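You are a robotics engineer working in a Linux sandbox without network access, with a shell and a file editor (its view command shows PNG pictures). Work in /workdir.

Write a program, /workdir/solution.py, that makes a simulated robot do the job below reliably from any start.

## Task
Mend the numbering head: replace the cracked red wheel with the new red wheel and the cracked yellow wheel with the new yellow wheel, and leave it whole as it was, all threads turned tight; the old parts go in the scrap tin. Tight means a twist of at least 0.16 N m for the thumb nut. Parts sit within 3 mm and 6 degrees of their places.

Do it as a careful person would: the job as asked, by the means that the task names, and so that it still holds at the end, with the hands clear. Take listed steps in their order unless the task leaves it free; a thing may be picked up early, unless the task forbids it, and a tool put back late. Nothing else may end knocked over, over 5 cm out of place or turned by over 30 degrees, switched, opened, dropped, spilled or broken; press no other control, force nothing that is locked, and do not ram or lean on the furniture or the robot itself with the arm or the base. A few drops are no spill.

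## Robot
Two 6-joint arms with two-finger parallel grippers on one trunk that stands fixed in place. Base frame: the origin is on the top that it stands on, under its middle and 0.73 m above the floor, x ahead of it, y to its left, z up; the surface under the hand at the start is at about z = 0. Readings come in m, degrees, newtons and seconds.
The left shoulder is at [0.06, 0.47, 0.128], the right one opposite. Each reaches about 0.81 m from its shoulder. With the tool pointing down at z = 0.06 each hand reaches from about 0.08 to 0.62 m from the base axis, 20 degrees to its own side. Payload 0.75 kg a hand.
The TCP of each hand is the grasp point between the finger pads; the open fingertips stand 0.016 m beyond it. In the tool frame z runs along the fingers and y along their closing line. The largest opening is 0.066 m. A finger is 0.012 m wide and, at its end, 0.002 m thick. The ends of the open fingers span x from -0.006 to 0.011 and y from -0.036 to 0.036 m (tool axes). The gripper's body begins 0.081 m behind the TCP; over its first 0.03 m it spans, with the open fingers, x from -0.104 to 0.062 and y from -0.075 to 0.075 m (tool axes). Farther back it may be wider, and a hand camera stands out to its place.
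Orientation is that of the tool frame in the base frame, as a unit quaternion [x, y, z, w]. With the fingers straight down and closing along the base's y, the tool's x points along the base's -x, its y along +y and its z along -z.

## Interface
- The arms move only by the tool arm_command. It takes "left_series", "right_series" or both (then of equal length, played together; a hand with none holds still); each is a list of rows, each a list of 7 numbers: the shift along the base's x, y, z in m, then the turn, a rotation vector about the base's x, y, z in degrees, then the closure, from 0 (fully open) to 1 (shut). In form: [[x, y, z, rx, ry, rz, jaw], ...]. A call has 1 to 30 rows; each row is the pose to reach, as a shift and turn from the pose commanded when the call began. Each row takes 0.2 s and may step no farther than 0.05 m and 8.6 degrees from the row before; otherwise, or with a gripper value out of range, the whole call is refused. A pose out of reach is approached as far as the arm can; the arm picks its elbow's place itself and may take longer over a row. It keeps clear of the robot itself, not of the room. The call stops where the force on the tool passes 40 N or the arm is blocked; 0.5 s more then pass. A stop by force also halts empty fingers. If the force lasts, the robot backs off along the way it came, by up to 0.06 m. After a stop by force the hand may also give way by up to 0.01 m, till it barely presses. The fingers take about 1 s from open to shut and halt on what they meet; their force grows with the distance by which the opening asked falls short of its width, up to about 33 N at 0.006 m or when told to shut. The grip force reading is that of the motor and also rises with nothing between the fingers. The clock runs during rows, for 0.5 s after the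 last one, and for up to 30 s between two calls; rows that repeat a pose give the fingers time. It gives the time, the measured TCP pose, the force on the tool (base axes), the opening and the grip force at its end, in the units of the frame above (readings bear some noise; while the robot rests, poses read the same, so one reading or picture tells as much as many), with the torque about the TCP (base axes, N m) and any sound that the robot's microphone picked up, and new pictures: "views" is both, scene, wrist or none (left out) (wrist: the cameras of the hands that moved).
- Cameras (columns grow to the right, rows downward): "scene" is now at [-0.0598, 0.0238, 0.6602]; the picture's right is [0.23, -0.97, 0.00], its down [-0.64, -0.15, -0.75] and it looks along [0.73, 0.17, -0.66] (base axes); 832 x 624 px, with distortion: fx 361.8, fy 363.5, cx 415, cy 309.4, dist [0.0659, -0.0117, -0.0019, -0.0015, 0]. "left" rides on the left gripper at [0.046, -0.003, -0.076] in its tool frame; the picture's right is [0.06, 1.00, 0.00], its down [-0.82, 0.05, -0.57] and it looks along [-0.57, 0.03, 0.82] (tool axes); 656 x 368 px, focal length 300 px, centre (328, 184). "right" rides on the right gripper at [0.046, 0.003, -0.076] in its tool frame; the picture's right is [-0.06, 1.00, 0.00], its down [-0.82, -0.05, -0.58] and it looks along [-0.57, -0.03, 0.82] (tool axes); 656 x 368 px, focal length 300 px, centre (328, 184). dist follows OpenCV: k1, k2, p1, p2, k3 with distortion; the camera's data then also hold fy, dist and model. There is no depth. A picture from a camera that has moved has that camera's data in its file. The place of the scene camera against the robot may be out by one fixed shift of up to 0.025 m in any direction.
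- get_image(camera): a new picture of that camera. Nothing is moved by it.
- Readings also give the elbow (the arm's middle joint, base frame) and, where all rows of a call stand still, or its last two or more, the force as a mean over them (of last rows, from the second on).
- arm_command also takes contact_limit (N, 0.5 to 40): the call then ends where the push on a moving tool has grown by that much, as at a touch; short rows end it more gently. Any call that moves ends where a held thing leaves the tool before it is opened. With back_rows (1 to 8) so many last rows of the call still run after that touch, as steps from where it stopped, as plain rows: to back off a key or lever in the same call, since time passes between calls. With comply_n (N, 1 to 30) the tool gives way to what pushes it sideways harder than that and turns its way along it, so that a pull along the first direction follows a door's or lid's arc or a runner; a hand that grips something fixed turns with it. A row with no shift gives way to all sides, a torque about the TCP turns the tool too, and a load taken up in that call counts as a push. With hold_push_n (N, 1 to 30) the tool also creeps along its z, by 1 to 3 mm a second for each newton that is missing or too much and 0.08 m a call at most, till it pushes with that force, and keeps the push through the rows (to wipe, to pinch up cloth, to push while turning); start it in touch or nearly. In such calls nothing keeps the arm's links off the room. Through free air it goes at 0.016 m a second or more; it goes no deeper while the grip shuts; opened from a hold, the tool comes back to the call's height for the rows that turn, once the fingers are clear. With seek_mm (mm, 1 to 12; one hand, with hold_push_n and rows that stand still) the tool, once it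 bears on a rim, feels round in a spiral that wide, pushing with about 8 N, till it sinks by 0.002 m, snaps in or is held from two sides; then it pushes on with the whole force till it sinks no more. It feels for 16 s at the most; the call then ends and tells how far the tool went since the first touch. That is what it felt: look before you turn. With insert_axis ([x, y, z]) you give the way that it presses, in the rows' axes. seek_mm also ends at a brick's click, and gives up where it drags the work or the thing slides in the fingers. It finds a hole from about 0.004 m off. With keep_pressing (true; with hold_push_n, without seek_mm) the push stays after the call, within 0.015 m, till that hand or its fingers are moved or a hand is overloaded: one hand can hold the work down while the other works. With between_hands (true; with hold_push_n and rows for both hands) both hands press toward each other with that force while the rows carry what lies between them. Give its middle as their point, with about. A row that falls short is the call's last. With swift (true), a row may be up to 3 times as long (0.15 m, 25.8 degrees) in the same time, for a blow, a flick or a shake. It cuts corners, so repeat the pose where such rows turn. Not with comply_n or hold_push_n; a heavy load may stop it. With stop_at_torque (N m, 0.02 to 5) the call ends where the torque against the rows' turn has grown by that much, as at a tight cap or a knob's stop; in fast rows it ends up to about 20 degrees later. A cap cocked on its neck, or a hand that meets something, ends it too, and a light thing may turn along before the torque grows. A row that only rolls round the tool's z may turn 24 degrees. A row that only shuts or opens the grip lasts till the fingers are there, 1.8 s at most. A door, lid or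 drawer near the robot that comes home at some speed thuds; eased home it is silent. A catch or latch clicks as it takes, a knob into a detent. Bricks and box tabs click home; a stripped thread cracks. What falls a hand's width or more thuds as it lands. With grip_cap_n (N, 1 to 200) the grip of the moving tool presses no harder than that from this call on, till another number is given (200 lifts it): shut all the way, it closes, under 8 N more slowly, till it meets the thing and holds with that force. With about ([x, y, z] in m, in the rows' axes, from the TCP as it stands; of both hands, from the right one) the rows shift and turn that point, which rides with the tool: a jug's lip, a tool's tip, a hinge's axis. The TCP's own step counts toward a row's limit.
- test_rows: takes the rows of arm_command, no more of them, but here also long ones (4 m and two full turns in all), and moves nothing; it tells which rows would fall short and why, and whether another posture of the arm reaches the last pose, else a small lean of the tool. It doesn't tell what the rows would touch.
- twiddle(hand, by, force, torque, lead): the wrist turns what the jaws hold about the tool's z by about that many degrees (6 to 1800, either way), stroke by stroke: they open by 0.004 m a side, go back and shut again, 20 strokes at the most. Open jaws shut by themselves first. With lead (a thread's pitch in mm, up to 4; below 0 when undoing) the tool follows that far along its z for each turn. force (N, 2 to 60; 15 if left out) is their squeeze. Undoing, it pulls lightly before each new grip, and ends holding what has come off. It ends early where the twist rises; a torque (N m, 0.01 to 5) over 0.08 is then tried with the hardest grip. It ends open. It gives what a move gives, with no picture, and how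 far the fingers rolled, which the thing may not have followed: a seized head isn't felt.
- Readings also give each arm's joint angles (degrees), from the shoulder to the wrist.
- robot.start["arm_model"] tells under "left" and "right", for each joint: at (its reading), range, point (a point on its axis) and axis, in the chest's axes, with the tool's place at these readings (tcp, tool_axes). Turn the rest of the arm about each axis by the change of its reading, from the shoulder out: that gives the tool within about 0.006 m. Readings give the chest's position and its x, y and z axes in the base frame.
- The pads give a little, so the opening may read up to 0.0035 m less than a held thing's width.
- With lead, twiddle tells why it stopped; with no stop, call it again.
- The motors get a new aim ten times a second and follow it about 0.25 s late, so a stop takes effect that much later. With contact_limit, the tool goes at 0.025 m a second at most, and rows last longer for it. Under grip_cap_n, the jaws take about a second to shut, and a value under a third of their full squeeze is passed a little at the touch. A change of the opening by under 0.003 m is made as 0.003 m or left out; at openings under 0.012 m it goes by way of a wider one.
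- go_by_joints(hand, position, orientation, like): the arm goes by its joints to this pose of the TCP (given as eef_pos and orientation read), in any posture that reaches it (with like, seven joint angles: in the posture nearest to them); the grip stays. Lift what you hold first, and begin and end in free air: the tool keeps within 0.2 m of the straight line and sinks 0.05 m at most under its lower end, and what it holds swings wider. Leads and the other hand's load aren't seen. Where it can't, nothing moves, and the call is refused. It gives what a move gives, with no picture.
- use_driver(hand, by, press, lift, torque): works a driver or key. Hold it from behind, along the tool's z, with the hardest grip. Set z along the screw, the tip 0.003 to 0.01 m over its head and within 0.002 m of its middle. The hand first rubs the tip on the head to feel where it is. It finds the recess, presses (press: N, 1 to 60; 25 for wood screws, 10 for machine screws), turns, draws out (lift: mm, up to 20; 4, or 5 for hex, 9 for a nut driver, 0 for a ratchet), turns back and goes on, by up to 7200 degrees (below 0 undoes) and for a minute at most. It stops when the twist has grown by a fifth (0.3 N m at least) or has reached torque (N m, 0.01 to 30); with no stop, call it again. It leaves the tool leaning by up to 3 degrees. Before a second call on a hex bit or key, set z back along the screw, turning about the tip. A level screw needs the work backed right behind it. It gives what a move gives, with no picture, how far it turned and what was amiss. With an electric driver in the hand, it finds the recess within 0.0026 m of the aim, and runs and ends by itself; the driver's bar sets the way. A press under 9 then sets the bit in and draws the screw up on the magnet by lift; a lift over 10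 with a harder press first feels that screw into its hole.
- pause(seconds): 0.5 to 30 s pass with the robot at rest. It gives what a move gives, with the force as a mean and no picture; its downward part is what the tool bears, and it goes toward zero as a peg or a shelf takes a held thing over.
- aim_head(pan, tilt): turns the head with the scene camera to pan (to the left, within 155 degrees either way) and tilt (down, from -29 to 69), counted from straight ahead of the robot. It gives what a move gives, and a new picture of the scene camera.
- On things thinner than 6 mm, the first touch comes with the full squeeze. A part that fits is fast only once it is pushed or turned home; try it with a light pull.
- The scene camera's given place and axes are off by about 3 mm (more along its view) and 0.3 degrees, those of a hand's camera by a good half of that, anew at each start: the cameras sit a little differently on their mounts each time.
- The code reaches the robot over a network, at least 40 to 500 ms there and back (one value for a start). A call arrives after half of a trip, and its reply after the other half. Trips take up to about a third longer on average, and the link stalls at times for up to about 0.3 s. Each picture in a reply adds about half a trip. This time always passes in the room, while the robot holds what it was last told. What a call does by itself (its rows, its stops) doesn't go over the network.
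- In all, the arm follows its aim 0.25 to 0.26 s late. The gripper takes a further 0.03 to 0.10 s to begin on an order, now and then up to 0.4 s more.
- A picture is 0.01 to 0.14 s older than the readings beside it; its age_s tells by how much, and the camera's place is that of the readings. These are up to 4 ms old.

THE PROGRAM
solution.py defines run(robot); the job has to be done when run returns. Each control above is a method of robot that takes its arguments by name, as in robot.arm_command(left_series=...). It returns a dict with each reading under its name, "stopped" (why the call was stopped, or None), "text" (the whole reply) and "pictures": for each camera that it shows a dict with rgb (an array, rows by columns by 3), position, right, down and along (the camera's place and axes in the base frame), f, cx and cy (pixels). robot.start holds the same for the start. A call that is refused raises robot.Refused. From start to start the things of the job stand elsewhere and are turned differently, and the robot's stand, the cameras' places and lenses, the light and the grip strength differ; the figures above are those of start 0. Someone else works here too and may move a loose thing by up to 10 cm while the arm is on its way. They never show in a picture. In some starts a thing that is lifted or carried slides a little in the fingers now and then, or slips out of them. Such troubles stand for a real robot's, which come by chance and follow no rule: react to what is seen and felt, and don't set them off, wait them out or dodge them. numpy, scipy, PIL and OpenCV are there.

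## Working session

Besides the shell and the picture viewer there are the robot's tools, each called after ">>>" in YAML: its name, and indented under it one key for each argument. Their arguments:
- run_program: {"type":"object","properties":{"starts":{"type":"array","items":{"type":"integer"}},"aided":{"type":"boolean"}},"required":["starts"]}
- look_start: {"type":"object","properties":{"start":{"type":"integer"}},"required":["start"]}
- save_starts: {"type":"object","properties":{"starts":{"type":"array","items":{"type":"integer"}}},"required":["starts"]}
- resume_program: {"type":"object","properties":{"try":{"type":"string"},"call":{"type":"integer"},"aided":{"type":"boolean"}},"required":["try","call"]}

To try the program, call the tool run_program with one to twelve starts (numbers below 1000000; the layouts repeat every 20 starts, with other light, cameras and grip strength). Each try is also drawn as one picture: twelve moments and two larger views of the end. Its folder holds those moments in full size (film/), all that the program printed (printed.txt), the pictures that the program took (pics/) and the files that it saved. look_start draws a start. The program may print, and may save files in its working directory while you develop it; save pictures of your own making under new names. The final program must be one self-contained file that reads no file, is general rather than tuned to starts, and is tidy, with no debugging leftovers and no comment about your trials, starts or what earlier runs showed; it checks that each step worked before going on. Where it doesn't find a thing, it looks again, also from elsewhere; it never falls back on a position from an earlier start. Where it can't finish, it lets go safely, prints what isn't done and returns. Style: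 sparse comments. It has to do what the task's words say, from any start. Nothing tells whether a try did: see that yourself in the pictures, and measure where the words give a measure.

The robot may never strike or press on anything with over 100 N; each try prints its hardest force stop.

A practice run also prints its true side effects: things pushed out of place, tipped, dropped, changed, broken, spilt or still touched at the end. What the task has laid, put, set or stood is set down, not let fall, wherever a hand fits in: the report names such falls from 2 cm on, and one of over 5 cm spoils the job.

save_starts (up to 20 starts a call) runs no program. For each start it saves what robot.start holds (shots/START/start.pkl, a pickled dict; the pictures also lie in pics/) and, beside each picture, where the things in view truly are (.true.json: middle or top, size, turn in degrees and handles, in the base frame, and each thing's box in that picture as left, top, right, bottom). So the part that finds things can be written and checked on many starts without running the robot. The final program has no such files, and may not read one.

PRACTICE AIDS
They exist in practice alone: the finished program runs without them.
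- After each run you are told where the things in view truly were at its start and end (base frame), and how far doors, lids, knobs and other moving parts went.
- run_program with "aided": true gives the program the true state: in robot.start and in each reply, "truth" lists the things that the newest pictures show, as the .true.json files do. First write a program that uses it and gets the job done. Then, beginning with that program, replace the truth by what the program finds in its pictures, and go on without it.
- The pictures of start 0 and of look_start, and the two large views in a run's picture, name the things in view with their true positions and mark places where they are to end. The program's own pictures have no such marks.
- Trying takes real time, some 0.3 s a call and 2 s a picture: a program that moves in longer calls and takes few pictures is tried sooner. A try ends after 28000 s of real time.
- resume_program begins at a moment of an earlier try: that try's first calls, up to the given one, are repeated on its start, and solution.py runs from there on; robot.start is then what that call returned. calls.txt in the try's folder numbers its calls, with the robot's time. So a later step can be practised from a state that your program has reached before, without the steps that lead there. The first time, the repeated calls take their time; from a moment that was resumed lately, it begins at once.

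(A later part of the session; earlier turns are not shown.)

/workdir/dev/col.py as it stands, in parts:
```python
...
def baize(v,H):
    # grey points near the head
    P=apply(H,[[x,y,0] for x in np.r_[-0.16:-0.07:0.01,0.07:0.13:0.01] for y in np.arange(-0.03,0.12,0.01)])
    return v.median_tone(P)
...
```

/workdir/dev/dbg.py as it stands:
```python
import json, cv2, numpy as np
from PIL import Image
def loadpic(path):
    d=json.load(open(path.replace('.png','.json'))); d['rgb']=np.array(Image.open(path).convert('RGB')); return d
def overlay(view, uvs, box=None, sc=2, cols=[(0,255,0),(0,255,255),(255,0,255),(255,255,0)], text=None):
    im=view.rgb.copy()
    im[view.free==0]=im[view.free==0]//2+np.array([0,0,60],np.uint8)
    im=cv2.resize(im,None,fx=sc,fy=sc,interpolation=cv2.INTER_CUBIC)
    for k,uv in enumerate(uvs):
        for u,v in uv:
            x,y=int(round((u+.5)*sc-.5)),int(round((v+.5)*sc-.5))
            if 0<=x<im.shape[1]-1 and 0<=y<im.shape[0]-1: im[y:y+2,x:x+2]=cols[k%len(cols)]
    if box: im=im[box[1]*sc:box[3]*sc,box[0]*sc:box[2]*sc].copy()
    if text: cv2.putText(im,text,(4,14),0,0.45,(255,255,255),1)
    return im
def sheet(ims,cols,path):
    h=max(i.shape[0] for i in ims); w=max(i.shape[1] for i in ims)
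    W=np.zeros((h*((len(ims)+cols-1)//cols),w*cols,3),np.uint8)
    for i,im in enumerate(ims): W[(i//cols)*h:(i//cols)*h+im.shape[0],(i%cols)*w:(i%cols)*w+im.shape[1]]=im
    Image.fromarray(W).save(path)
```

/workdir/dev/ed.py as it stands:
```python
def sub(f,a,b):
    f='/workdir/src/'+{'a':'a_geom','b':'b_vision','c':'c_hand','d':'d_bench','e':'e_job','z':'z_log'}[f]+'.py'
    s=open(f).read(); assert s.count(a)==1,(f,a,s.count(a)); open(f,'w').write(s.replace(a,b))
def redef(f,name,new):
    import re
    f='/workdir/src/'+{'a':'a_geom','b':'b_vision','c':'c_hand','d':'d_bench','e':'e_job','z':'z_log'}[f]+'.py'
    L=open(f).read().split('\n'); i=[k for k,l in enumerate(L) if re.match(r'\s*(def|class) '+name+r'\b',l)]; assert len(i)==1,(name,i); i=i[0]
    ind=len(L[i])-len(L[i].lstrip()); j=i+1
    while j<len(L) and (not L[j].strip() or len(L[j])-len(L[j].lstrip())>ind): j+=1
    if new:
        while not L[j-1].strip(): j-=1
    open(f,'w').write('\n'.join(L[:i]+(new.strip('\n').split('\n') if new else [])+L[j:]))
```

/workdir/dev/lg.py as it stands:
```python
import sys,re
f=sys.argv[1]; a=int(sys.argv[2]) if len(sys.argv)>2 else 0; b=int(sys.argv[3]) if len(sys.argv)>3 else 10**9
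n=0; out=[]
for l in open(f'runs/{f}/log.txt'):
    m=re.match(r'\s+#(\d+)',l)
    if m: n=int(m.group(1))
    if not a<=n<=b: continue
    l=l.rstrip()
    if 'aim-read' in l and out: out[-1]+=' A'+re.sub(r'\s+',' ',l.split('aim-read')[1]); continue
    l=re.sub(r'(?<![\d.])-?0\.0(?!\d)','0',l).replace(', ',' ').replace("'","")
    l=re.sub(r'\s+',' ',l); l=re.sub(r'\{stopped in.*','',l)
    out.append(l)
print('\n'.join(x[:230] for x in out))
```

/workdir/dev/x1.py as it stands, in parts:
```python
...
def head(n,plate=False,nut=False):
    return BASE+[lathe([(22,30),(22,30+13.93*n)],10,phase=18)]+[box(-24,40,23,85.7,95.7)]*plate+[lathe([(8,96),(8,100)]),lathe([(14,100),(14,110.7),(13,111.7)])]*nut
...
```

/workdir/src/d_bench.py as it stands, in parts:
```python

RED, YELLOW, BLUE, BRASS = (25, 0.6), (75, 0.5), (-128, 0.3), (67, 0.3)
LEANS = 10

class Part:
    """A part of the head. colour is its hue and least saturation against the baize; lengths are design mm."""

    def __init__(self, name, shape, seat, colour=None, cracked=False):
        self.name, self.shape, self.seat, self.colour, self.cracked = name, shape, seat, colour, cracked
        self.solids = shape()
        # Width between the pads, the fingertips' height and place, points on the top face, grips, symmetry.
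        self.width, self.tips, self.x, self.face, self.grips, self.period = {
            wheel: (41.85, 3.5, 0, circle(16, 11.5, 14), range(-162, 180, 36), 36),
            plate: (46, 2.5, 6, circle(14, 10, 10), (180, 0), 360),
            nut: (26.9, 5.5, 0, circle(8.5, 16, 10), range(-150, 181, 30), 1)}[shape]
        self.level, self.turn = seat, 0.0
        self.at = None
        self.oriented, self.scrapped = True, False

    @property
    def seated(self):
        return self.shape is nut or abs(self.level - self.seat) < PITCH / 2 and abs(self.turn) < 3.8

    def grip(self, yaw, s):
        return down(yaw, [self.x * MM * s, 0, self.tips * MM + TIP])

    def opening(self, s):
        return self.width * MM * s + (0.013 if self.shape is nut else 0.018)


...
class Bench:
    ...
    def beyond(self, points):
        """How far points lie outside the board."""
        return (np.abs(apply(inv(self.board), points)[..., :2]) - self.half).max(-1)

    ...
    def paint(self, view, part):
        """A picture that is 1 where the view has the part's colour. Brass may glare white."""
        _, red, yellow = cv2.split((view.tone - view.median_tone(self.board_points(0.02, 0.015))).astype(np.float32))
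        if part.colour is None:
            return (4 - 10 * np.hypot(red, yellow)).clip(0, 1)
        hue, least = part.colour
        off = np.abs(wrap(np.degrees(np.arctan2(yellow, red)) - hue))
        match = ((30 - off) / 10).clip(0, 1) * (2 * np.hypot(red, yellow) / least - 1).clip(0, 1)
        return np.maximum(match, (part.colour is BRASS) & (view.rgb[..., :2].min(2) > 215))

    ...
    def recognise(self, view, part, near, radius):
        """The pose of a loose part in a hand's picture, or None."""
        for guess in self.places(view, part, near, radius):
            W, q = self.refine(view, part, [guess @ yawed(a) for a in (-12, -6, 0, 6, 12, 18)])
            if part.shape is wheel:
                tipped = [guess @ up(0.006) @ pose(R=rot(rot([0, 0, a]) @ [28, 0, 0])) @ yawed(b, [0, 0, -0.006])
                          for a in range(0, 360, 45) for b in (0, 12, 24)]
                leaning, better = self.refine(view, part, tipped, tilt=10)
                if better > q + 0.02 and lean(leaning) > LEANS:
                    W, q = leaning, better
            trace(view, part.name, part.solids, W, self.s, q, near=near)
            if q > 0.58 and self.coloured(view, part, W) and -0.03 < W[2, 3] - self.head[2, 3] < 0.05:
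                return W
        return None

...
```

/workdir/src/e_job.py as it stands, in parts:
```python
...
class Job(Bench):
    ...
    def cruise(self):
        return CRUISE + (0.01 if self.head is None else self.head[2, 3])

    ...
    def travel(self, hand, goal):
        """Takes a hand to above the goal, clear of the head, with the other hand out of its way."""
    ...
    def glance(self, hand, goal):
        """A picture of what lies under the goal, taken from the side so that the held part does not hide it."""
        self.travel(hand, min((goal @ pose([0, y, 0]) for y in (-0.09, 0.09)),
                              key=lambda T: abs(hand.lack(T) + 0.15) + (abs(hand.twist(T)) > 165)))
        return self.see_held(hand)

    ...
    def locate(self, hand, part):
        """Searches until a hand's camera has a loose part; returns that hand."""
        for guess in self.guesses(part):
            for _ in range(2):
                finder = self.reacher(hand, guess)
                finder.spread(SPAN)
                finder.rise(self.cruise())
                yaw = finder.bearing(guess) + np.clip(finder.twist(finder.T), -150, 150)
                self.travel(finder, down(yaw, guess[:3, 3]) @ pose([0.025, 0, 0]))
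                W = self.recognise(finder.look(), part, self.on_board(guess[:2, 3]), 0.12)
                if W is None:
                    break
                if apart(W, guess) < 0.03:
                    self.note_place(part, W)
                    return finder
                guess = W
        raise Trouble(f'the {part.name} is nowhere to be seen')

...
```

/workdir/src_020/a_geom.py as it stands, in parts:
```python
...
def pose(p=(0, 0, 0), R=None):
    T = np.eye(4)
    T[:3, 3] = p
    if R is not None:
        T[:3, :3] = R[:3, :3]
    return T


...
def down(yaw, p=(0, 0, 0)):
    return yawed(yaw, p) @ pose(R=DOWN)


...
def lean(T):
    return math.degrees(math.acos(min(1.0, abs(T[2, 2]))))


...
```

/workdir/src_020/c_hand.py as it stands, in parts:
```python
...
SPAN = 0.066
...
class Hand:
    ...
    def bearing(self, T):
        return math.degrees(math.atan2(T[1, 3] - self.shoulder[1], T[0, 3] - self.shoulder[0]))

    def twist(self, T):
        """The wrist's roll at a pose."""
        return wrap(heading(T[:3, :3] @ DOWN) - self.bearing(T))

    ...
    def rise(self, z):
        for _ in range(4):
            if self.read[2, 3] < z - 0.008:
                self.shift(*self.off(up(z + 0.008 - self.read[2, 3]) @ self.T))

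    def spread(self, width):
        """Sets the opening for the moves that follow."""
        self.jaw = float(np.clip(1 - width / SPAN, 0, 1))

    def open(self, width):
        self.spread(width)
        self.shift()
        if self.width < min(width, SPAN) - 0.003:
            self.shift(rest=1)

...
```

```bash
cd /workdir && cat dev/vs.py dev/lib.py; ls runs/020_start0/v | tr '\n' ' ' | cut -c1-1500; python dev/lg.py 020_start0 135 185 | cut -c1-230
```

```text
import sys,pickle,cv2,numpy as np
sys.path.insert(0,'/workdir/dev')
from dbg import sheet
def metas(run,n):
    f=open(f'/workdir/runs/{run}/v/{n:04d}.pkl','rb'); out=[]
    while True:
        try: out.append(pickle.load(f))
        except EOFError: return out
def draw(run,n,box=None,sc=2):
    im=cv2.imread(f'/workdir/runs/{run}/v/{n:04d}.png')[...,::-1]
    im=(255*(im/255)**0.75).astype(np.uint8)
    im=cv2.resize(im,None,fx=sc,fy=sc,interpolation=cv2.INTER_CUBIC)
    txt=f'{run} {n}'
    for k,m in enumerate(metas(run,n)):
        if 'q' in m: txt+=' q%.2f'%m['q']
        for u,v in m.get('uv',[]):
            x,y=int(round((u+.5)*sc-.5)),int(round((v+.5)*sc-.5))
            if 0<=x<im.shape[1]-1 and 0<=y<im.shape[0]-1: im[y:y+(2 if sc>1 else 1),x:x+(2 if sc>1 else 1)]=[(0,255,0),(0,255,255),(255,0,255),(255,255,0)][k%4]
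    if box: im=im[int(box[1]*sc):int(box[3]*sc),int(box[0]*sc):int(box[2]*sc)].copy()
    cv2.putText(im,txt,(4,14),0,0.45,(255,255,255),1)
    return im
if __name__=='__main__':
    sc=float(sys.argv[1]); cols=int(sys.argv[2]); box=None if sys.argv[3]=='-' else list(map(int,sys.argv[3].split(',')))
    ims=[]
    for a in sys.argv[4:]:
        if a.isdigit(): ims.append(draw(run,int(a),box,sc))
        else: run=a
    sheet(ims,cols,'/workdir/pics/m.png')
import sys,pickle,glob,json,os,time
sys.path.insert(0,'/workdir/dev')
from dbg import sheet
for _f in sorted(glob.glob('/workdir/src/[a-y]_*.py')): exec(compile(open(_f).read(),_f,'exec'))
np.set_printoptions(precision=2,suppress=True,linewidth=200)
def log(*a): pass
def trace(*a,**k): pass
def keep(*a,**k): pass
def tell(*a): pass
def show(T): return None if T is None else [round(float(v),1) for v in (*T[:3,3]*1000,*np.degrees(T[:2,2]),heading(T if T[2,2]>0 else T[:3,:3]@DOWN))]
def metas(run,n):
    f=open(f'/workdir/runs/{run}/v/{n:04d}.pkl','rb'); out=[]
    while True:
        try: out.append(pickle.load(f))
        except EOFError: return out
def load(run,n,m):
    v=View(dict(m['pic'],rgb=cv2.imread(f'/workdir/runs/{run}/v/{n:04d}.png')[...,::-1].copy()))
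    v.free=cv2.imdecode(m['free'],0); v.T=m['T']; v.n=n; v.run=run; return v
def records(pat):
    for d in sorted(glob.glob('/workdir/runs/'+pat)):
        run=os.path.basename(d)
        for f in sorted(glob.glob(d+'/v/*.pkl')):
            n=int(f[-8:-4])
            for m in metas(run,n): yield run,n,m
def truth(run): return pickle.load(open(f'/workdir/runs/{run}/truth.pkl','rb'))
def things(k,c='scene'): return {t['name']:t for t in json.load(open(f'/workdir/shots/{k}/pics/000_{c}.true.json'))['things'] if 'tilt' in t}
def draw(v,items=(),text='',sc=1,box=None):
    im=cv2.resize((255*(v.rgb/255)**0.75).astype(np.uint8),None,fx=sc,fy=sc,interpolation=cv2.INTER_CUBIC)
    for k,it in enumerate(items):
        uv=it if isinstance(it,np.ndarray) else outline(v,*it)[1]
        for u,w in uv[v.is_free(uv)]:
            x,y=int(round((u+.5)*sc-.5)),int(round((w+.5)*sc-.5)); d=2 if sc>1 else 1
            im[y:y+d,x:x+d]=[(0,255,0),(0,255,255),(255,0,255),(255,255,0)][k%4]
    if box is not None:
        b=(np.array(box)*sc).astype(int).clip(0); im=im[b[1]:b[3],b[0]:b[2]].copy()
    cv2.putText(im,text,(4,14),0,0.45,(255,255,255),1); return im
def save(ims,cols): sheet(ims,cols,'/workdir/pics/m.png')
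0003.pkl 0003.png 0008.pkl 0008.png 0011.pkl 0011.png 0013.pkl 0013.png 0017.pkl 0017.png 0020.pkl 0020.png 0023.pkl 0023.png 0034.pkl 0034.png 0036.pkl 0036.png 0045.pkl 0045.png 0047.pkl 0047.png 0056.pkl 0056.png 0058.pkl 0058.png 0067.pkl 0067.png 0069.pkl 0069.png 0082.pkl 0082.png 0084.pkl 0084.png 0098.pkl 0098.png 0107.pkl 0107.png 0110.pkl 0110.png 0121.pkl 0121.png 0130.pkl 0130.png 0132.pkl 0132.png 0134.pkl 0134.png 0150.pkl 0150.png 0155.pkl 0155.png 0158.pkl 0158.png 0162.pkl 0162.png 0164.pkl 0164.png 0170.pkl 0170.png 0174.pkl 0174.png 0181.pkl 0181.png 0185.pkl 0185.png 0187.pkl 0187.png 0189.pkl 0189.png 0203.pkl 0203.png 0212.pkl 0212.png 0214.pkl 0214.png 0216.pkl 0216.png 0233.pkl 0233.png 0246.pkl 0246.png 0249.pkl 0249.png 0251.pkl 0251.png 0261.pkl 0261.png 0264.pkl 0264.png 0271.pkl 0271.png 0274.pkl 0274.png 0276.pkl 0276.png 0279.pkl 0279.png 0284.pkl 0284.png 0286.pkl 0286.png 0292.pkl 0292.png 0296.pkl 0296.png 0310.pkl 0310.png 0313.pkl 0313.png 0316.pkl 0316.png 0318.pkl 0318.png 0324.pkl 0324.png 0329.pkl 0329.png 0345.pkl 0345.png 0348.pkl 0348.png 0352.pkl 0352.png 0356.pkl 0356.png 0358.pkl 0358.png 0365.pkl 0365.png 0369.pkl 0369.png 0390.pkl 0390.png 0393.pkl 0393.png 0396.pkl 0396.png 0398.pkl 0398.png 0403.pkl 0403.png 0406.pkl 0406.png 0422.pkl 0422.png 0425.pkl 0425.png 0429.pkl 0429.png 0431.pkl 0431.png 0437.pkl 0437.png 0441.pkl 0441.png 0458.pkl 0458.png 0462.pkl 0462.png 0474.pkl 0474.png 0476.pkl 0476.png 0489.pkl 0489.png 0491.p
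 #135 183 L (1r [0.5 -0.3 -17.5 -0.3 0.1 0.1]) > p [347.4 21.7 106.5] z [1.2 -1.1] y69.4 F [1.9 -3.8 0.1] T-0.01 w59.6/0 A [-4.03 0.5 10.63] [-0.3 -0.59 0.64]
 #136 184 L (1r [0.8 -0.3 -4.0 0.2 0.1 0.1]) > p [347.7 21.1 102.6] z [1.3 -1.3] y69.4 F [2.0 -2.9 0.2] T0.00 w59.6/0 A [-3.49 0.82 10.48] [ 0.05 -0.34 0.72]
 #137 186 L (2r [0 0 0 0 0 0]) > p [347.8 21.0 102.6] z [1.3 -1.3] y69.6 F [1.8 -2.5 0.2] T-0.03 w39.1/26 {grip_cap_n: 28} A [-3.59 0.92 10.48] [ 0.05 -0.34 0.46]
 taken [0.6 0 -20.9 -0.3 0 -162.0]
 #138 186 L (1r [0 0 6.0 0 0 0]) > p [347.7 20.9 103.5] z [1.3 -1.3] y69.6 F [2.2 -3.0 -2.9] T-0.02 w39.1/26 A [-3.49 1.02 15.58] [ 0.05 -0.34 0.46]
 #139 187 L (1r [0 0 6.0 0 0 0]) > p [347.5 21.1 107.9] z [1.3 -1.2] y69.7 F [2.6 -3.1 -3.3] T-0.02 w39.1/26 A [-3.25 0.85 17.18] [-0.04 -0.41 0.4 ]
 #140 191 L (15r [0 0 0 0 0 0]) > p [347.3 21.2 121.1] z [2.1 -2.2] y70.0 F [0.6 1.3 -2.5] T0.01 w39.1/26 A [-3.05 0.75 3.98] [0.93 0.41 0.15]
 #141 192 L (1r [0 0 8.0 0 0 0]) > p [347.1 21.2 126.9] z [1.8 -2.1] y70.0 F [1.6 -0.3 -2.5] T0.00 w39.1/25 A [-2.85 0.75 6.18] [0.88 0.09 0.06]
 #142 193 L (1r [0.1 0 8.0 0 0 0]) > p [347.1 21.2 134.3] z [1.9 -2.1] y70.0 F [0.2 -0.4 -2.8] T0.01 w39.1/26 A [-2.79 0.75 6.78] [0.81 0.18 0.05]
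 #143 194 L (1r [0.1 0 14.0 0 0 0]) > p [345.8 22.6 150.3] z [1.4 -1.8] y70.0 F [-2.1 3.9 -1.6] T0.04 w39.1/26 A [-1.42 -0.65 4.78] [ 0.57 -0.27 0.15]
== put aside cracked yellow wheel
 #144 195 L (2r [0 0 34.5 0 0 0]) > p [346.9 20.5 184.4] z [1.4 -1.8] y70.0 F [-2.9 4.2 -1.9] T0.04 w39.1/26 A [-2.52 1.45 5.15] [ 0.57 -0.27 0.15]
 #145 197 L (5r [-183.0 -72.5 -7.6 0.8 0.5 5.0]) > p [163.5 -51.3 177.8] z [1.5 -0.4] y74.5 F [-0.5 2.0 -1.1] T-0.02 w11.5/0 stopped in row 5 (left hand): the held thing left the tool; the commanded pose is now the measured one {h
TROUBLE the cracked yellow wheel slipped from the fingers
===== scrap the cracked yellow wheel
 #146 198 L (2r [0 0 0 0 0 0]) > p [163.0 -51.7 177.8] z [1.4 -0.5] y74.6 F [-0.1 0 0.2] T0.01 w0/1 A [0.5 0.4 0. ] [ 0.07 -0.09 -0.16]
 #147 199 L (1r [0 0 0 0 0 0]) > p [163.8 -51.6 177.8] z [1.6 -0.5] y74.6 F [0.4 -1.5 0.6] T-0.01 w50.6/0 A [-0.3 0.3 0. ] [ 0.09 0.07 -0.16]
 #148 201 L (5r [0 0 0 2.9 -0.9 -111.8]) > p [160.8 -49.4 179.7] z [-0.3 1.2] y-36.7 F [-0.8 4.9 -1.1] T0.04 w65.8/0 A [ 2.7 -1.9 -1.9] [-1.64 -1.82 -0.7 ]
 #149 203 L (6r [187.6 70.8 -2.9 -2.4 -1.0 -0.5]) > p [350.1 20.9 178.2] z [0.1 -1.2] y-37.6 F [-0.1 0.8 -1.0] T0.01 w65.8/0 A [ 0.99 -1.43 -3.34] [-1.68 -2.39 -0.33]
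 see 150 head q0.80 [346.1 22.1 12.2 0.5 0.1 -93.5]
 head [347.1 22.3 12.2 0 0 -93.5] skew [-0.25 1.3 0. ]
 see 150 cracked yellow wheel q0.80 [346.8 22.3 67.7 -0.4 0.3 -92.5]
 see 150 blue wheel q0.81 [346.9 22.2 67.6 -0.4 0.3 -92.5]
 on shaft blue wheel 57.869 0.931 0.241
===== scrap the cracked yellow wheel
 #151 207 L (12r [-70.1 449.1 91.8 -0.2 0.3 57.1]) > p [281.3 468.3 275.2] z [1.8 -0.9] y19.3 F [0.7 0.5 1.1] T0.02 w65.8/0 A [-0.31 0.27 -8.54] [ 0.99 -1.85 -0.08]
 #152 208 R go_by_joints > p [281.4 -471.2 277.2] z [-0.7 -0.2] y-50.4 F [-1.2 0 -2.3] T-0.01 w66.0/0
mount right [-1.03 -1.65 2.11] 0.701
 #154 212 R (12r [-140.9 408.5 -100.0 0.6 -0.5 76.4]) > p [142.1 -67.1 174.1] z [0 -0.2] y25.2 F [0.5 -2.0 -0.7] T-0.01 w66.0/0 A [0.23 4.64 8.41] [ 1.31 -0.25 0.81]
 places cracked yellow wheel [(0.39 [160.7 -92.7]) (0.04 [220.4 -130.2]) (0.04 [193.5 -68.1]) (0.04 [190.0 -91.5])]
 see 155 cracked yellow wheel q0.76 [163.7 -93.1 2.0 1.5 0.2 1.6]
mount right [ 0.01 0. -0.07] 0.771
 #157 214 R (1r [-1.7 -35.1 3.1 0.2 0 -3.9]) > p [139.4 -94.9 175.0] z [0.1 -0.4] y23.1 F [0.5 2.1 0.8] T0.03 w66.0/0 A [ 1.23 -2.66 10.61] [ 1.75 -0.23 -0.94]
 places cracked yellow wheel [(0.39 [159.0 -93.1]) (0.05 [217.6 -166.9]) (0.05 [194.1 24.0]) (0.05 [188.3 -121.2])]
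 see 158 cracked yellow wheel q0.76 [162.3 -92.0 0.9 1.4 -0.2 2.2]
 grip -18 room 0.023
== grasp cracked yellow wheel right -18
 #159 215 R (2r [0 0 0 0.2 0.9 -38.8]) > p [139.3 -96.7 174.6] z [0 -0.2] y-15.7 F [-0.5 2.3 -0.5] T0.04 w58.0/0 A [ 1.33 -0.86 11.01] [ 1.52 -0.35 -0.97]
 #160 216 R (1r [23.1 4.7 2.6 0.2 0 0]) > p [162.0 -96.3 181.8] z [0 0.2] y-16.7 F [-0.7 -1.6 -0.3] T-0.02 w58.0/0 A [1.74 3.45 6.42] [ 1.3 -0.32 -0.06]
 #161 218 R (5r [0.3 3.7 -105.8 -0.2 0 0.8]) > p [164.1 -90.2 78.9] z [0 1.0] y-16.6 F [-0.1 1.2 1.3] T0.00 w58.0/0 A [-0.01 1.02 3.47] [ 0.3 -0.29 0.58]
 see 162 cracked yellow wheel q0.75 [160.6 -93.3 0.7 -0.5 -1.0 1.9]
 #163 220 R (2r [-3.0 -2.7 -38.7 -0.9 0 0.4]) > p [163.0 -93.6 41.6] z [0 0] y-16.2 F [0.5 -0.4 0.2] T0.00 w58.0/0 A [-1.89 1.71 2.09] [ 0.45 -0.28 0.65]
 see 164 cracked yellow wheel q0.74 [160.2 -93.6 0.9 0.4 0 2.1]
 #165 221 R (1r [-2.4 0 -19.2 0 0 0.2]) > p [160.7 -93.1 22.3] z [0.1 0.1] y-15.7 F [0.1 0.2 0.2] T-0.01 w58.0/0 A [-1.96 1.24 2.17] [ 0.36 -0.15 0.41]
 #166 222 R (2r [0 0 0 0 0 0]) > p [160.3 -93.3 21.5] z [0.2 0] y-15.6 F [0.2 0.5 3.0] T-0.03 w39.1/26 {grip_cap_n: 28} A [-1.56 1.44 2.97] [ 0.49 -0.05 0.3 ]
 taken [-0.1 0 -20.6 0.2 0 18.0]
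== scrap cracked yellow wheel
 #167 224 R (6r [0 0 163.7 0 0 0]) > p [158.8 -95.1 171.3] z [-0.2 -1.7] y-15.5 F [-0.3 0.8 -0.9] T-0.04 w39.1/25 A [-0.06 3.24 16.87] [ 2.16 -0.51 0.19]
 #168 226 R (4r [0 0 0 0.4 0.6 -74.3]) > p [159.3 -95.0 175.1] z [-0.2 -1.7] y-89.2 F [1.1 -0.4 -1.1] T0.05 w39.1/25 A [-0.56 3.14 13.07] [ 2.16 -0.51 -0.4 ]
 #169 227 R (4r [140.8 -23.2 2.1 1.7 -0.3 -5.5]) > p [296.0 -117.0 180.8] z [0 0.9] y-95.1 F [-2.5 -2.0 0.3] T-0.01 w39.1/25 A [3.57 1.99 9.48] [ 1.21 -0.76 0. ]
 held [-0.1 -0.4 -20.5 0.2 0.1 17.4] loose q0.70 [0 -0.5 -20.6 -0.2 1.8 16.8]
 see 170 held cracked yellow wheel q0.68 [295.6 -116.5 160.3 0.1 -1.1 -77.7]
 see 170 tin q0.73 [389.4 -182.7 14.2 0.5 0.7 88.2]
 tin score 0.613
 #171 229 R (4r [92.7 -88.7 -3.6 -0.9 -0.1 3.4]) > p [388.7 -205.8 177.6] z [-0.5 0.3] y-91.9 F [-1.4 -1.8 -1.7] T-0.04 w39.1/26 A [3.59 2.08 9.09] [ 0.92 -1.17 0.2 ]
 #172 231 R (4r [0 0.1 -90.6 -0.3 -0.4 0.2]) > p [391.8 -205.6 94.1] z [0.6 0.6] y-91.9 F [0.6 -0.2 0.2] T-0.03 w39.1/26 A [0.51 1.96 1.96] [ 0.41 -0.52 0.37]
 #173 232 R (1r [-2.6 -0.1 -11.3 -0.5 0.5 0.2]) > p [390.7 -206.4 82.7] z [0.3 0.3] y-91.8 F [1.0 -0.4 0.6] T0.02 w39.1/26 A [-1.01 2.67 2.06] [ 0.17 -0.27 0.37]
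 held [-0.1 -0.4 -20.5 0.2 0 17.2] loose q0.66 [0.5 -0.6 -21.5 -4.6 1.7 16.2]
 see 174 held cracked yellow wheel q0.65 [390.4 -206.2 62.2 -0.3 -0.5 -74.6]
 see 174 tin q0.74 [386.9 -182.7 17.6 -1.2 0 88.6]
 #175 233 R (1r [-3.7 0.6 -17.6 -0.3 0.3 0.4]) > p [386.1 -205.9 64.1] z [-0.1 -0.1] y-91.5 F [0.1 0.1 1.4] T0.00 w39.1/26 A [-0.08 2.76 3.09] [ 0.31 -0.4 0.4 ]
 #176 234 R (1r [0.2 0.2 -14.5 0.1 -0.1 0.1]) > p [386.6 -205.3 50.2] z [0 0] y-91.5 F [0 0.3 0.8] T0.02 w39.1/26 A [-0.35 2.32 2.44] [ 0.29 -0.39 0.49]
 #177 236 R (8r [0 0 -30.0 0 0 0]) > p [387.4 -204.9 37.7] z [0.3 0.2] y-91.5 F [-0.4 1.2 3.8] T0.04 w39.1/26 {contact_limit: 5} stopped in row 6 (right hand): the force on the tool changed by as much as was asked; the commanded p
 down 0.915 [387.1 -204.7 17.2 -0.3 -0.4 -74.3]
 #178 237 R (1r [0 0 0 0 0 0]) > p [386.3 -205.4 37.9] z [0 0.2] y-91.5 F [-0.4 0.3 0.7] T-0.01 w47.1/0 A [ 1.1 0.5 -0.2] [ 0.13 -0.39 0.48]
 #179 238 R (2r [0 0 48.0 0 0 0]) > p [384.5 -206.7 76.3] z [-0.9 -0.6] y-91.5 F [0.8 -0.4 -1.1] T-0.05 w47.1/0 A [2.9 1.8 9.4] [ 0.85 -1.28 0.48]
 #180 239 R (4r [0 0 108.9 0 0 0]) > p [388.5 -203.3 185.5] z [-0.9 -0.6] y-91.3 F [0.6 -0.3 -0.4] T-0.01 w47.1/0 A [-1.1 -1.6 9.11] [ 0.85 -1.28 0.32]
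 places cracked yellow wheel [(0.66 [387.1 -205.8]) (0.04 [362.3 -187.8]) (0.04 [410.7 -186.7]) (0.03 [408.4 -226.1])]
 see 181 cracked yellow wheel q0.74 [387.4 -206.3 16.4 0.4 -0.3 -73.8]
 see 181 tin q0.75 [386.5 -184.0 18.2 -1.5 0.1 88.5]
 tin score 0.69
TRUTH [(cracked yellow wheel [0.387 -0.204 0.022] 31.0 180) (scrap tin [0.387 -0.185 0.022] -95.0 0)]
===== take off the blue wheel
== grasp blue wheel left 18
 #182 242 R (8r [-108.5 -266.7 84.5 0.3 -1.0 -28.7]) > p [283.6 -467.8 284.6] z [1.7 0.3] y-120.3 F [1.2 0.5 1.3] T-0.02 w47.1/0 A [-4.7 -3.8 -5.49] [-0.19 0.14 0.58]
 #183 244 L (5r [0 0 0 5.9 0.2 -93.7]) > p [281.3 469.5 275.4] z [1.8 1.1] y-73.4 F [0.3 -0.3 1.0] T0.02 w57.7/0 A [-0.31 -0.93 -8.74] [-0.89 -1.8 -1.28]
 #184 247 L (12r [65.8 -447.2 -98.2 -0.8 0.5 -1.1]) > p [347.8 24.9 170.4] z [1.7 1.6] y-75.8 F [-2.4 3.5 -2.0] T-0.03 w57.7/0 A [-1.01 -3.56 -1.93] [-2.34 -1.42 -0.06]
 see 185 head q0.80 [347.2 22.4 10.7 0.3 0.3 -93.6]
 head [347.8 23.1 10.7 0 0 -93.6] skew [0.02 1.37 0.01]
 see 185 blue wheel q0.81 [347.7 23.3 66.7 -0.3 0.2 -92.7]
 on shaft blue wheel 58.527 0.881 0.178
```

```bash
cd /workdir && python - <<'E'
import cv2,numpy as np,sys
sys.path.insert(0,'dev')
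from dbg import sheet
ims=[]
for n in (158,162,164,181):
    im=cv2.imread(f'runs/020_start0/v/{n:04d}.png')[...,::-1]
    ims.append((255*(im/255)**0.75).astype(np.uint8))
sheet(ims,2,'pics/m.png')
E
```

```text
(no output)
```

View /workdir/pics/m.png

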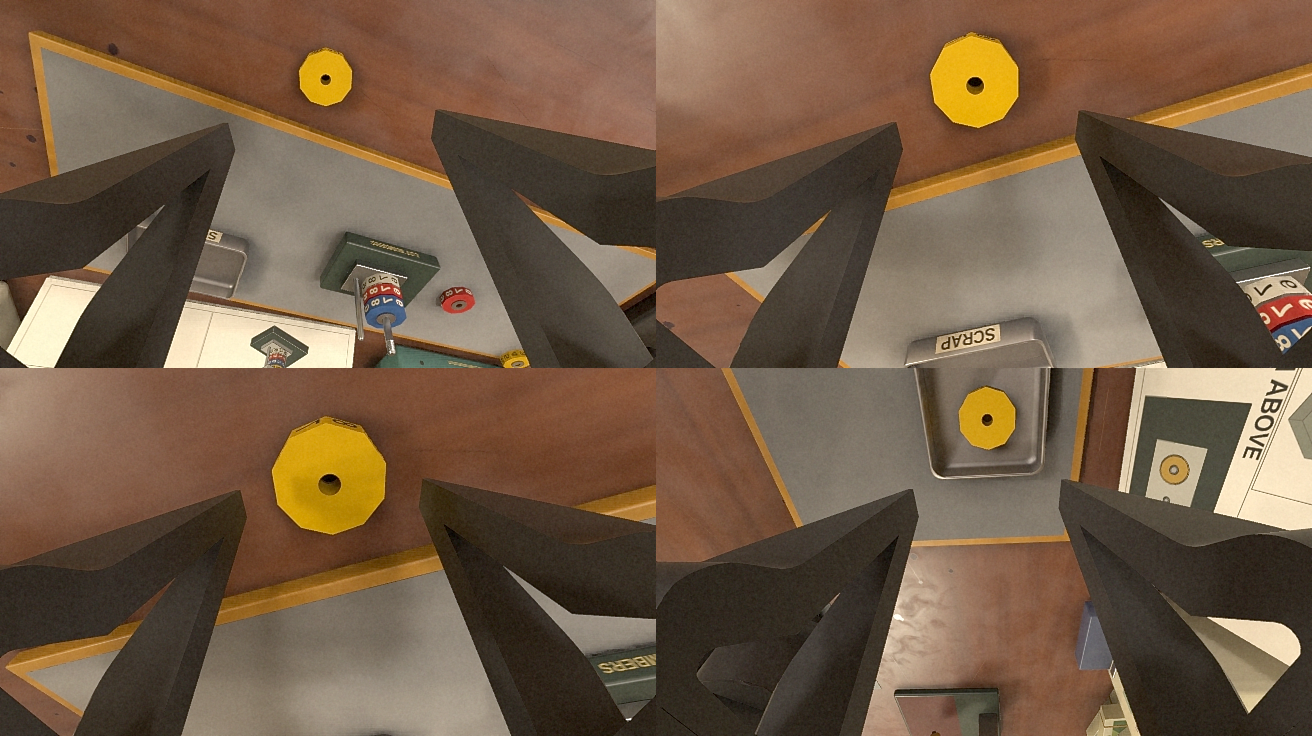

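```bash
cd /workdir && python - <<'E'
exec(open('dev/ed.py').read())
sub('d',"RED, YELLOW, BLUE, BRASS = (25, 0.6), (75, 0.5), (-128, 0.3), (67, 0.3)\nLEANS = 10",
 "# Hue, its spread and the least saturation, all against the baize.\nRED, YELLOW, BLUE, BRASS = (25, 35, 0.6), (92, 44, 0.4), (-128, 40, 0.3), (80, 48, 0.3)\nLEANS = 15")
sub('d','"""A part of the head. colour is its hue and least saturation against the baize; lengths are design mm."""','"""A part of the head; lengths are design mm."""')
sub('d',"        hue, least = part.colour\n","        hue, spread, least = part.colour\n")
sub('d',"((30 - off) / 10)","((spread - off) / 10)")
sub('d',"if better > q + 0.02 and lean(leaning) > LEANS:","if better > q + 0.08 and lean(leaning) > LEANS:")
sub('e','''does not hide it."""
        self.travel(hand, min(''','''does not hide it."""
        hand.rise(self.cruise())
        self.travel(hand, min(''')
sub('e','''                finder.spread(SPAN)
                finder.rise(self.cruise())
                yaw = finder.bearing(guess) + np.clip(finder.twist(finder.T), -150, 150)
                self.travel(finder, down(yaw, guess[:3, 3]) @ pose([0.025, 0, 0]))
''','''                yaw = finder.bearing(guess) + np.clip(finder.twist(finder.T), -150, 150)
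                height = self.cruise() + 0.08 * (self.beyond(guess[:3, 3]) > 0.02)
                finder.spread(SPAN)
                finder.rise(height)
                self.travel(finder, down(yaw, [*guess[:2, 3], height]) @ pose([0.025, 0, 0]))
''')
E
cat dev/col.py | head -40; grep -h "places" runs/020_*/log.txt | grep -v tin | awk 'NR%6==0' | cut -c1-170 | head -30; python dev/lg.py 020_start26 0 2000 | grep -n "TROUBLE\|places yellow" | cut -c1-200 | head -30
```

```text
exec(open('dev/lib.py').read())
R={}
def baize(v,H):
    # grey points near the head
    P=apply(H,[[x,y,0] for x in np.r_[-0.16:-0.07:0.01,0.07:0.13:0.01] for y in np.arange(-0.03,0.12,0.01)])
    return v.median_tone(P)
for run,n,m in records('01[3-6]_start*'):
    if m.get('name')!='head' or not m['truth'] or m['pic']['f']>330: continue
    t={x['name']:x for x in m['truth'] if 'tilt' in x}
    if 'service block' not in t or (run=='016_start0' and 280<n<600): continue
    on=[x for k,x in t.items() if k.split()[-1] in('wheel','plate','nut') and np.hypot(*(np.array(x['centre'])-t['service block']['centre'])[:2])<0.012]
    if not on: continue
    top=max(on,key=lambda x:x['centre'][2])['name'].replace('cracked ','').split()[0]
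    if len([1 for r in R.get(top,[]) if r[0]==run])>=4: continue
    lv={'white':41.5,'red':55.5,'blue':69.5,'yellow':83.5,'end':95.3,'thumb':113}[top]
    v=load(run,n,m); b=baize(v,m['W'])
    if not b.any(): continue
    c=v.median_tone(apply(m['W'],circle({'end':14,'thumb':8.5}.get(top,16),lv,20)*MM*m['s']))-b
    R.setdefault(top,[]).append((run,n,c[0],np.degrees(np.arctan2(c[2],c[1])),np.hypot(c[1],c[2])))
for k,v in R.items():
    A=np.array([r[2:] for r in v]); print(k,len(A)); print(np.percentile(A,[0,5,50,95,100],axis=0).T)
  places cracked red wheel [(0.86, [253.7, -72.8]), (0.07, [187.6, -134.2]), (0.07, [190.0, -72.8]), (0.07, [196.9, -109.9])]
  places thumb nut [(0.87, [271.3, 143.3]), (0.05, [243.6, 186.0]), (0.03, [218.2, 52.1]), (0.03, [242.4, 147.9])]
  places cracked red wheel [(0.9, [370.0, -98.8]), (0.04, [391.5, -79.5]), (0.04, [342.7, -90.9]), (0.03, [355.2, -123.8])]
  places red wheel [(0.8, [360.1, 248.0]), (0.2, [308.8, 456.1]), (0.2, [459.9, 453.3]), (0.18, [234.6, 464.7])]
  places blue wheel [(0.82, [432.5, 320.0]), (0.02, [457.1, 338.4]), (0.01, [406.8, 300.4]), (0.01, [457.1, 300.4])]
  places yellow wheel [(0.47, [360.3, 489.1]), (0.18, [287.9, 620.7]), (0.17, [212.3, -152.4]), (0.15, [192.5, 452.9])]
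  places blue wheel [(0.78, [402.9, 240.0]), (0.02, [411.1, 266.9]), (0.02, [378.3, 224.8]), (0.01, [419.3, 216.6])]
  places thumb nut [(0.84, [255.5, 373.4]), (0.07, [194.8, 454.7]), (0.06, [208.2, 270.2]), (0.04, [296.7, 460.7])]
  places cracked red wheel [(0.88, [382.0, -117.8]), (0.07, [407.2, -132.7]), (0.06, [361.4, -137.3]), (0.04, [357.9, -98.3])]
  places red wheel [(0.74, [375.9, 276.6]), (0.2, [224.3, 510.6]), (0.18, [458.2, 184.4]), (0.18, [461.5, 210.7])]
  places blue wheel [(0.79, [307.3, 457.3]), (0.04, [314.7, 485.4]), (0.03, [293.9, 486.7]), (0.02, [334.3, 475.6])]
  places thumb nut [(0.88, [280.2, 305.7]), (0.0, [263.5, 193.8]), (0.0, [256.4, 305.7]), (0.0, [287.3, 187.8])]
  places cracked red wheel [(0.91, [284.6, -146.5]), (0.07, [203.9, -212.5]), (0.06, [192.9, -162.4]), (0.05, [194.1, -191.7])]
  places cracked red wheel [(0.87, [284.3, -147.0]), (0.02, [231.3, -264.0]), (0.01, [298.8, -120.5]), (0.01, [255.4, -156.7])]
  places cracked red wheel [(0.9, [285.4, -147.6]), (0.08, [193.3, -199.7]), (0.06, [193.3, -177.9]), (0.06, [203.0, -224.0])]
  places yellow wheel [(0.91, [365.5, 342.7]), (0.09, [420.6, 402.8]), (0.09, [315.3, 216.5]), (0.05, [446.4, 296.2])]
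  places cracked yellow wheel [(0.89, [232.3, -73.2]), (0.05, [202.9, -68.3]), (0.03, [205.4, -89.2]), (0.02, [179.6, -121.0])]
  places red wheel [(0.89, [379.6, 137.7]), (0.13, [441.4, 124.6]), (0.1, [449.7, 45.1]), (0.1, [449.7, 86.6])]
  places red wheel [(0.89, [379.2, 140.2]), (0.13, [440.0, 125.8]), (0.1, [454.3, 40.0]), (0.1, [450.7, 85.3])]
  places thumb nut [(0.89, [289.7, 145.3]), (0.08, [179.4, 93.1]), (0.06, [398.7, 221.9]), (0.04, [174.8, 115.2])]
  places cracked yellow wheel [(0.88, [409.3, -130.8]), (0.04, [385.1, -145.8]), (0.04, [426.5, -107.8]), (0.03, [388.5, -110.1])]
  places end plate [(0.52, [263.2, 231.0]), (0.41, [248.3, 214.9]), (0.39, [336.2, 130.8]), (0.36, [247.1, 167.9])]
  places cracked red wheel [(0.87, [259.4, -58.0]), (0.06, [205.2, -122.9]), (0.03, [204.0, -98.1]), (0.02, [186.3, -133.5])]
  places end plate [(0.66, [369.8, 273.1]), (0.36, [381.0, 254.5]), (0.32, [395.9, 362.5]), (0.26, [356.2, 298.0])]
  places red wheel [(0.86, [361.9, 324.2]), (0.05, [479.8, 424.8]), (0.04, [479.8, 337.7]), (0.03, [479.8, 395.4])]
  places yellow wheel [(0.14, [273.3, 300.8]), (0.02, [210.0, 343.8]), (0.02, [210.0, 372.9]), (0.02, [211.3, 247.6])]
  places yellow wheel [(0.85, [403.8, -37.6]), (0.13, [325.8, -147.4]), (0.11, [393.2, -149.8]), (0.09, [236.1, -143.9])]
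  places yellow wheel [(0.66, [325.7, 509.8]), (0.16, [337.2, 655.6]), (0.06, [567.3, -27.1]), (0.05, [-88.4, -180.4])]
  places end plate [(0.62, [316.1, 401.6]), (0.38, [260.6, 309.0]), (0.33, [435.8, 491.7]), (0.33, [258.1, 288.0])]
21: places yellow wheel [(0.73 [356.0 440.9]) (0.19 [335.0 643.4]) (0.16 [418.8 528.2]) (0.16 [244.2 528.2])]
516: places yellow wheel [(0.18 [362.2 435.9]) (0.09 [464.9 506.5]) (0.04 [472.3 536.2]) (0.04 [445.1 534.9])]
519: places yellow wheel [(0.74 [352.5 440.8]) (0.73 [401.4 -37.5]) (0.25 [272.2 304.6]) (0.19 [331.5 643.3])]
521: places yellow wheel [(0.19 [357.5 445.8]) (0.08 [465.5 507.3]) (0.04 [473.0 536.2]) (0.03 [447.9 536.2])]
524: places yellow wheel [(0.13 [344.2 647.9]) (0.12 [252.2 522.6]) (0.07 [398.2 558.2]) (0.06 [317.8 547.9])]
527: places yellow wheel [(0.14 [273.3 300.8]) (0.02 [210.0 343.8]) (0.02 [210.0 372.9]) (0.02 [211.3 247.6])]
529: places yellow wheel [(0.04 [469.8 337.3]) (0.02 [499.2 372.5]) (0.02 [500.4 220.9]) (0.02 [471.0 213.8])]
531: places yellow wheel [(0.13 [270.3 308.7]) (0.03 [244.9 316.0]) (0.02 [211.1 81.4]) (0.02 [211.1 117.7])]
533: places yellow wheel [(0.05 [468.5 114.9]) (0.03 [496.3 213.1]) (0.03 [497.6 159.8]) (0.03 [468.5 196.1])]
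535: places yellow wheel [(0.15 [400.6 -40.5]) (0.04 [376.7 -15.4]) (0.04 [376.7 -57.2]) (0.03 [208.2 -8.2])]
537: places yellow wheel [(0.8 [398.4 -42.9]) (0.04 [470.0 32.3]) (0.04 [468.8 -23.8]) (0.04 [470.0 2.4])]
542: places yellow wheel [(0.85 [403.8 -37.6]) (0.13 [325.8 -147.4]) (0.11 [393.2 -149.8]) (0.09 [236.1 -143.9])]
544: places yellow wheel [(0.9 [403.1 -36.4]) (0.12 [437.5 -149.0]) (0.1 [455.3 -159.7]) (0.1 [409.1 -151.4])]
545:TROUBLE the yellow wheel is nowhere to be seen
551: places yellow wheel [(0.64 [358.4 439.7]) (0.03 [468.1 455.3]) (0.02 [248.7 385.4]) (0.02 [468.1 428.8])]
```

```bash
cd /workdir && python - <<'E'
import cv2,numpy as np,sys
sys.path.insert(0,'dev')
from dbg import sheet
ims=[]
for k in (0,26,13,18):
    im=cv2.imread(f'runs/020_start{k}/v/0003.png')[...,::-1]
    ims.append((255*(im/255)**0.8).astype(np.uint8))
sheet(ims,2,'pics/m.png')
E
```

```text
[ WARN:0@0.079] global loadsave.cpp:275 findDecoder imread_('runs/020_start13/v/0003.png'): can't open/read file: check file path/integrity
Traceback (most recent call last):
  File "<stdin>", line 6, in <module>
TypeError: 'NoneType' object is not subscriptable
```

View /workdir/pics/m.png

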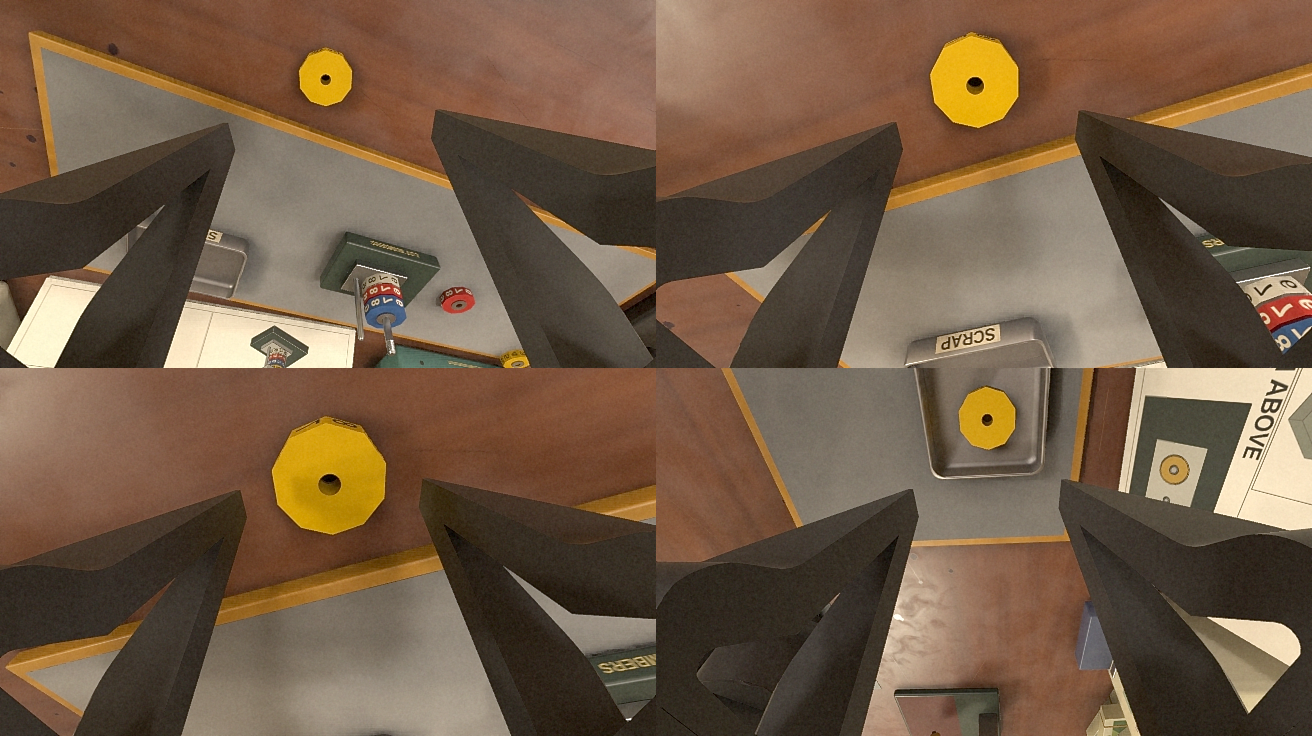

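```bash
cd /workdir && python - <<'E'
import cv2,numpy as np,sys,glob
sys.path.insert(0,'dev')
from dbg import sheet
ims=[]
for k in (0,26,13,18):
    im=cv2.imread(sorted(glob.glob(f'runs/020_start{k}/v/*.png'))[0])[...,::-1]
    ims.append((255*(im/255)**0.8).astype(np.uint8)[60:520])
sheet(ims,2,'pics/m.png')
E
```

```text
(no output)
```

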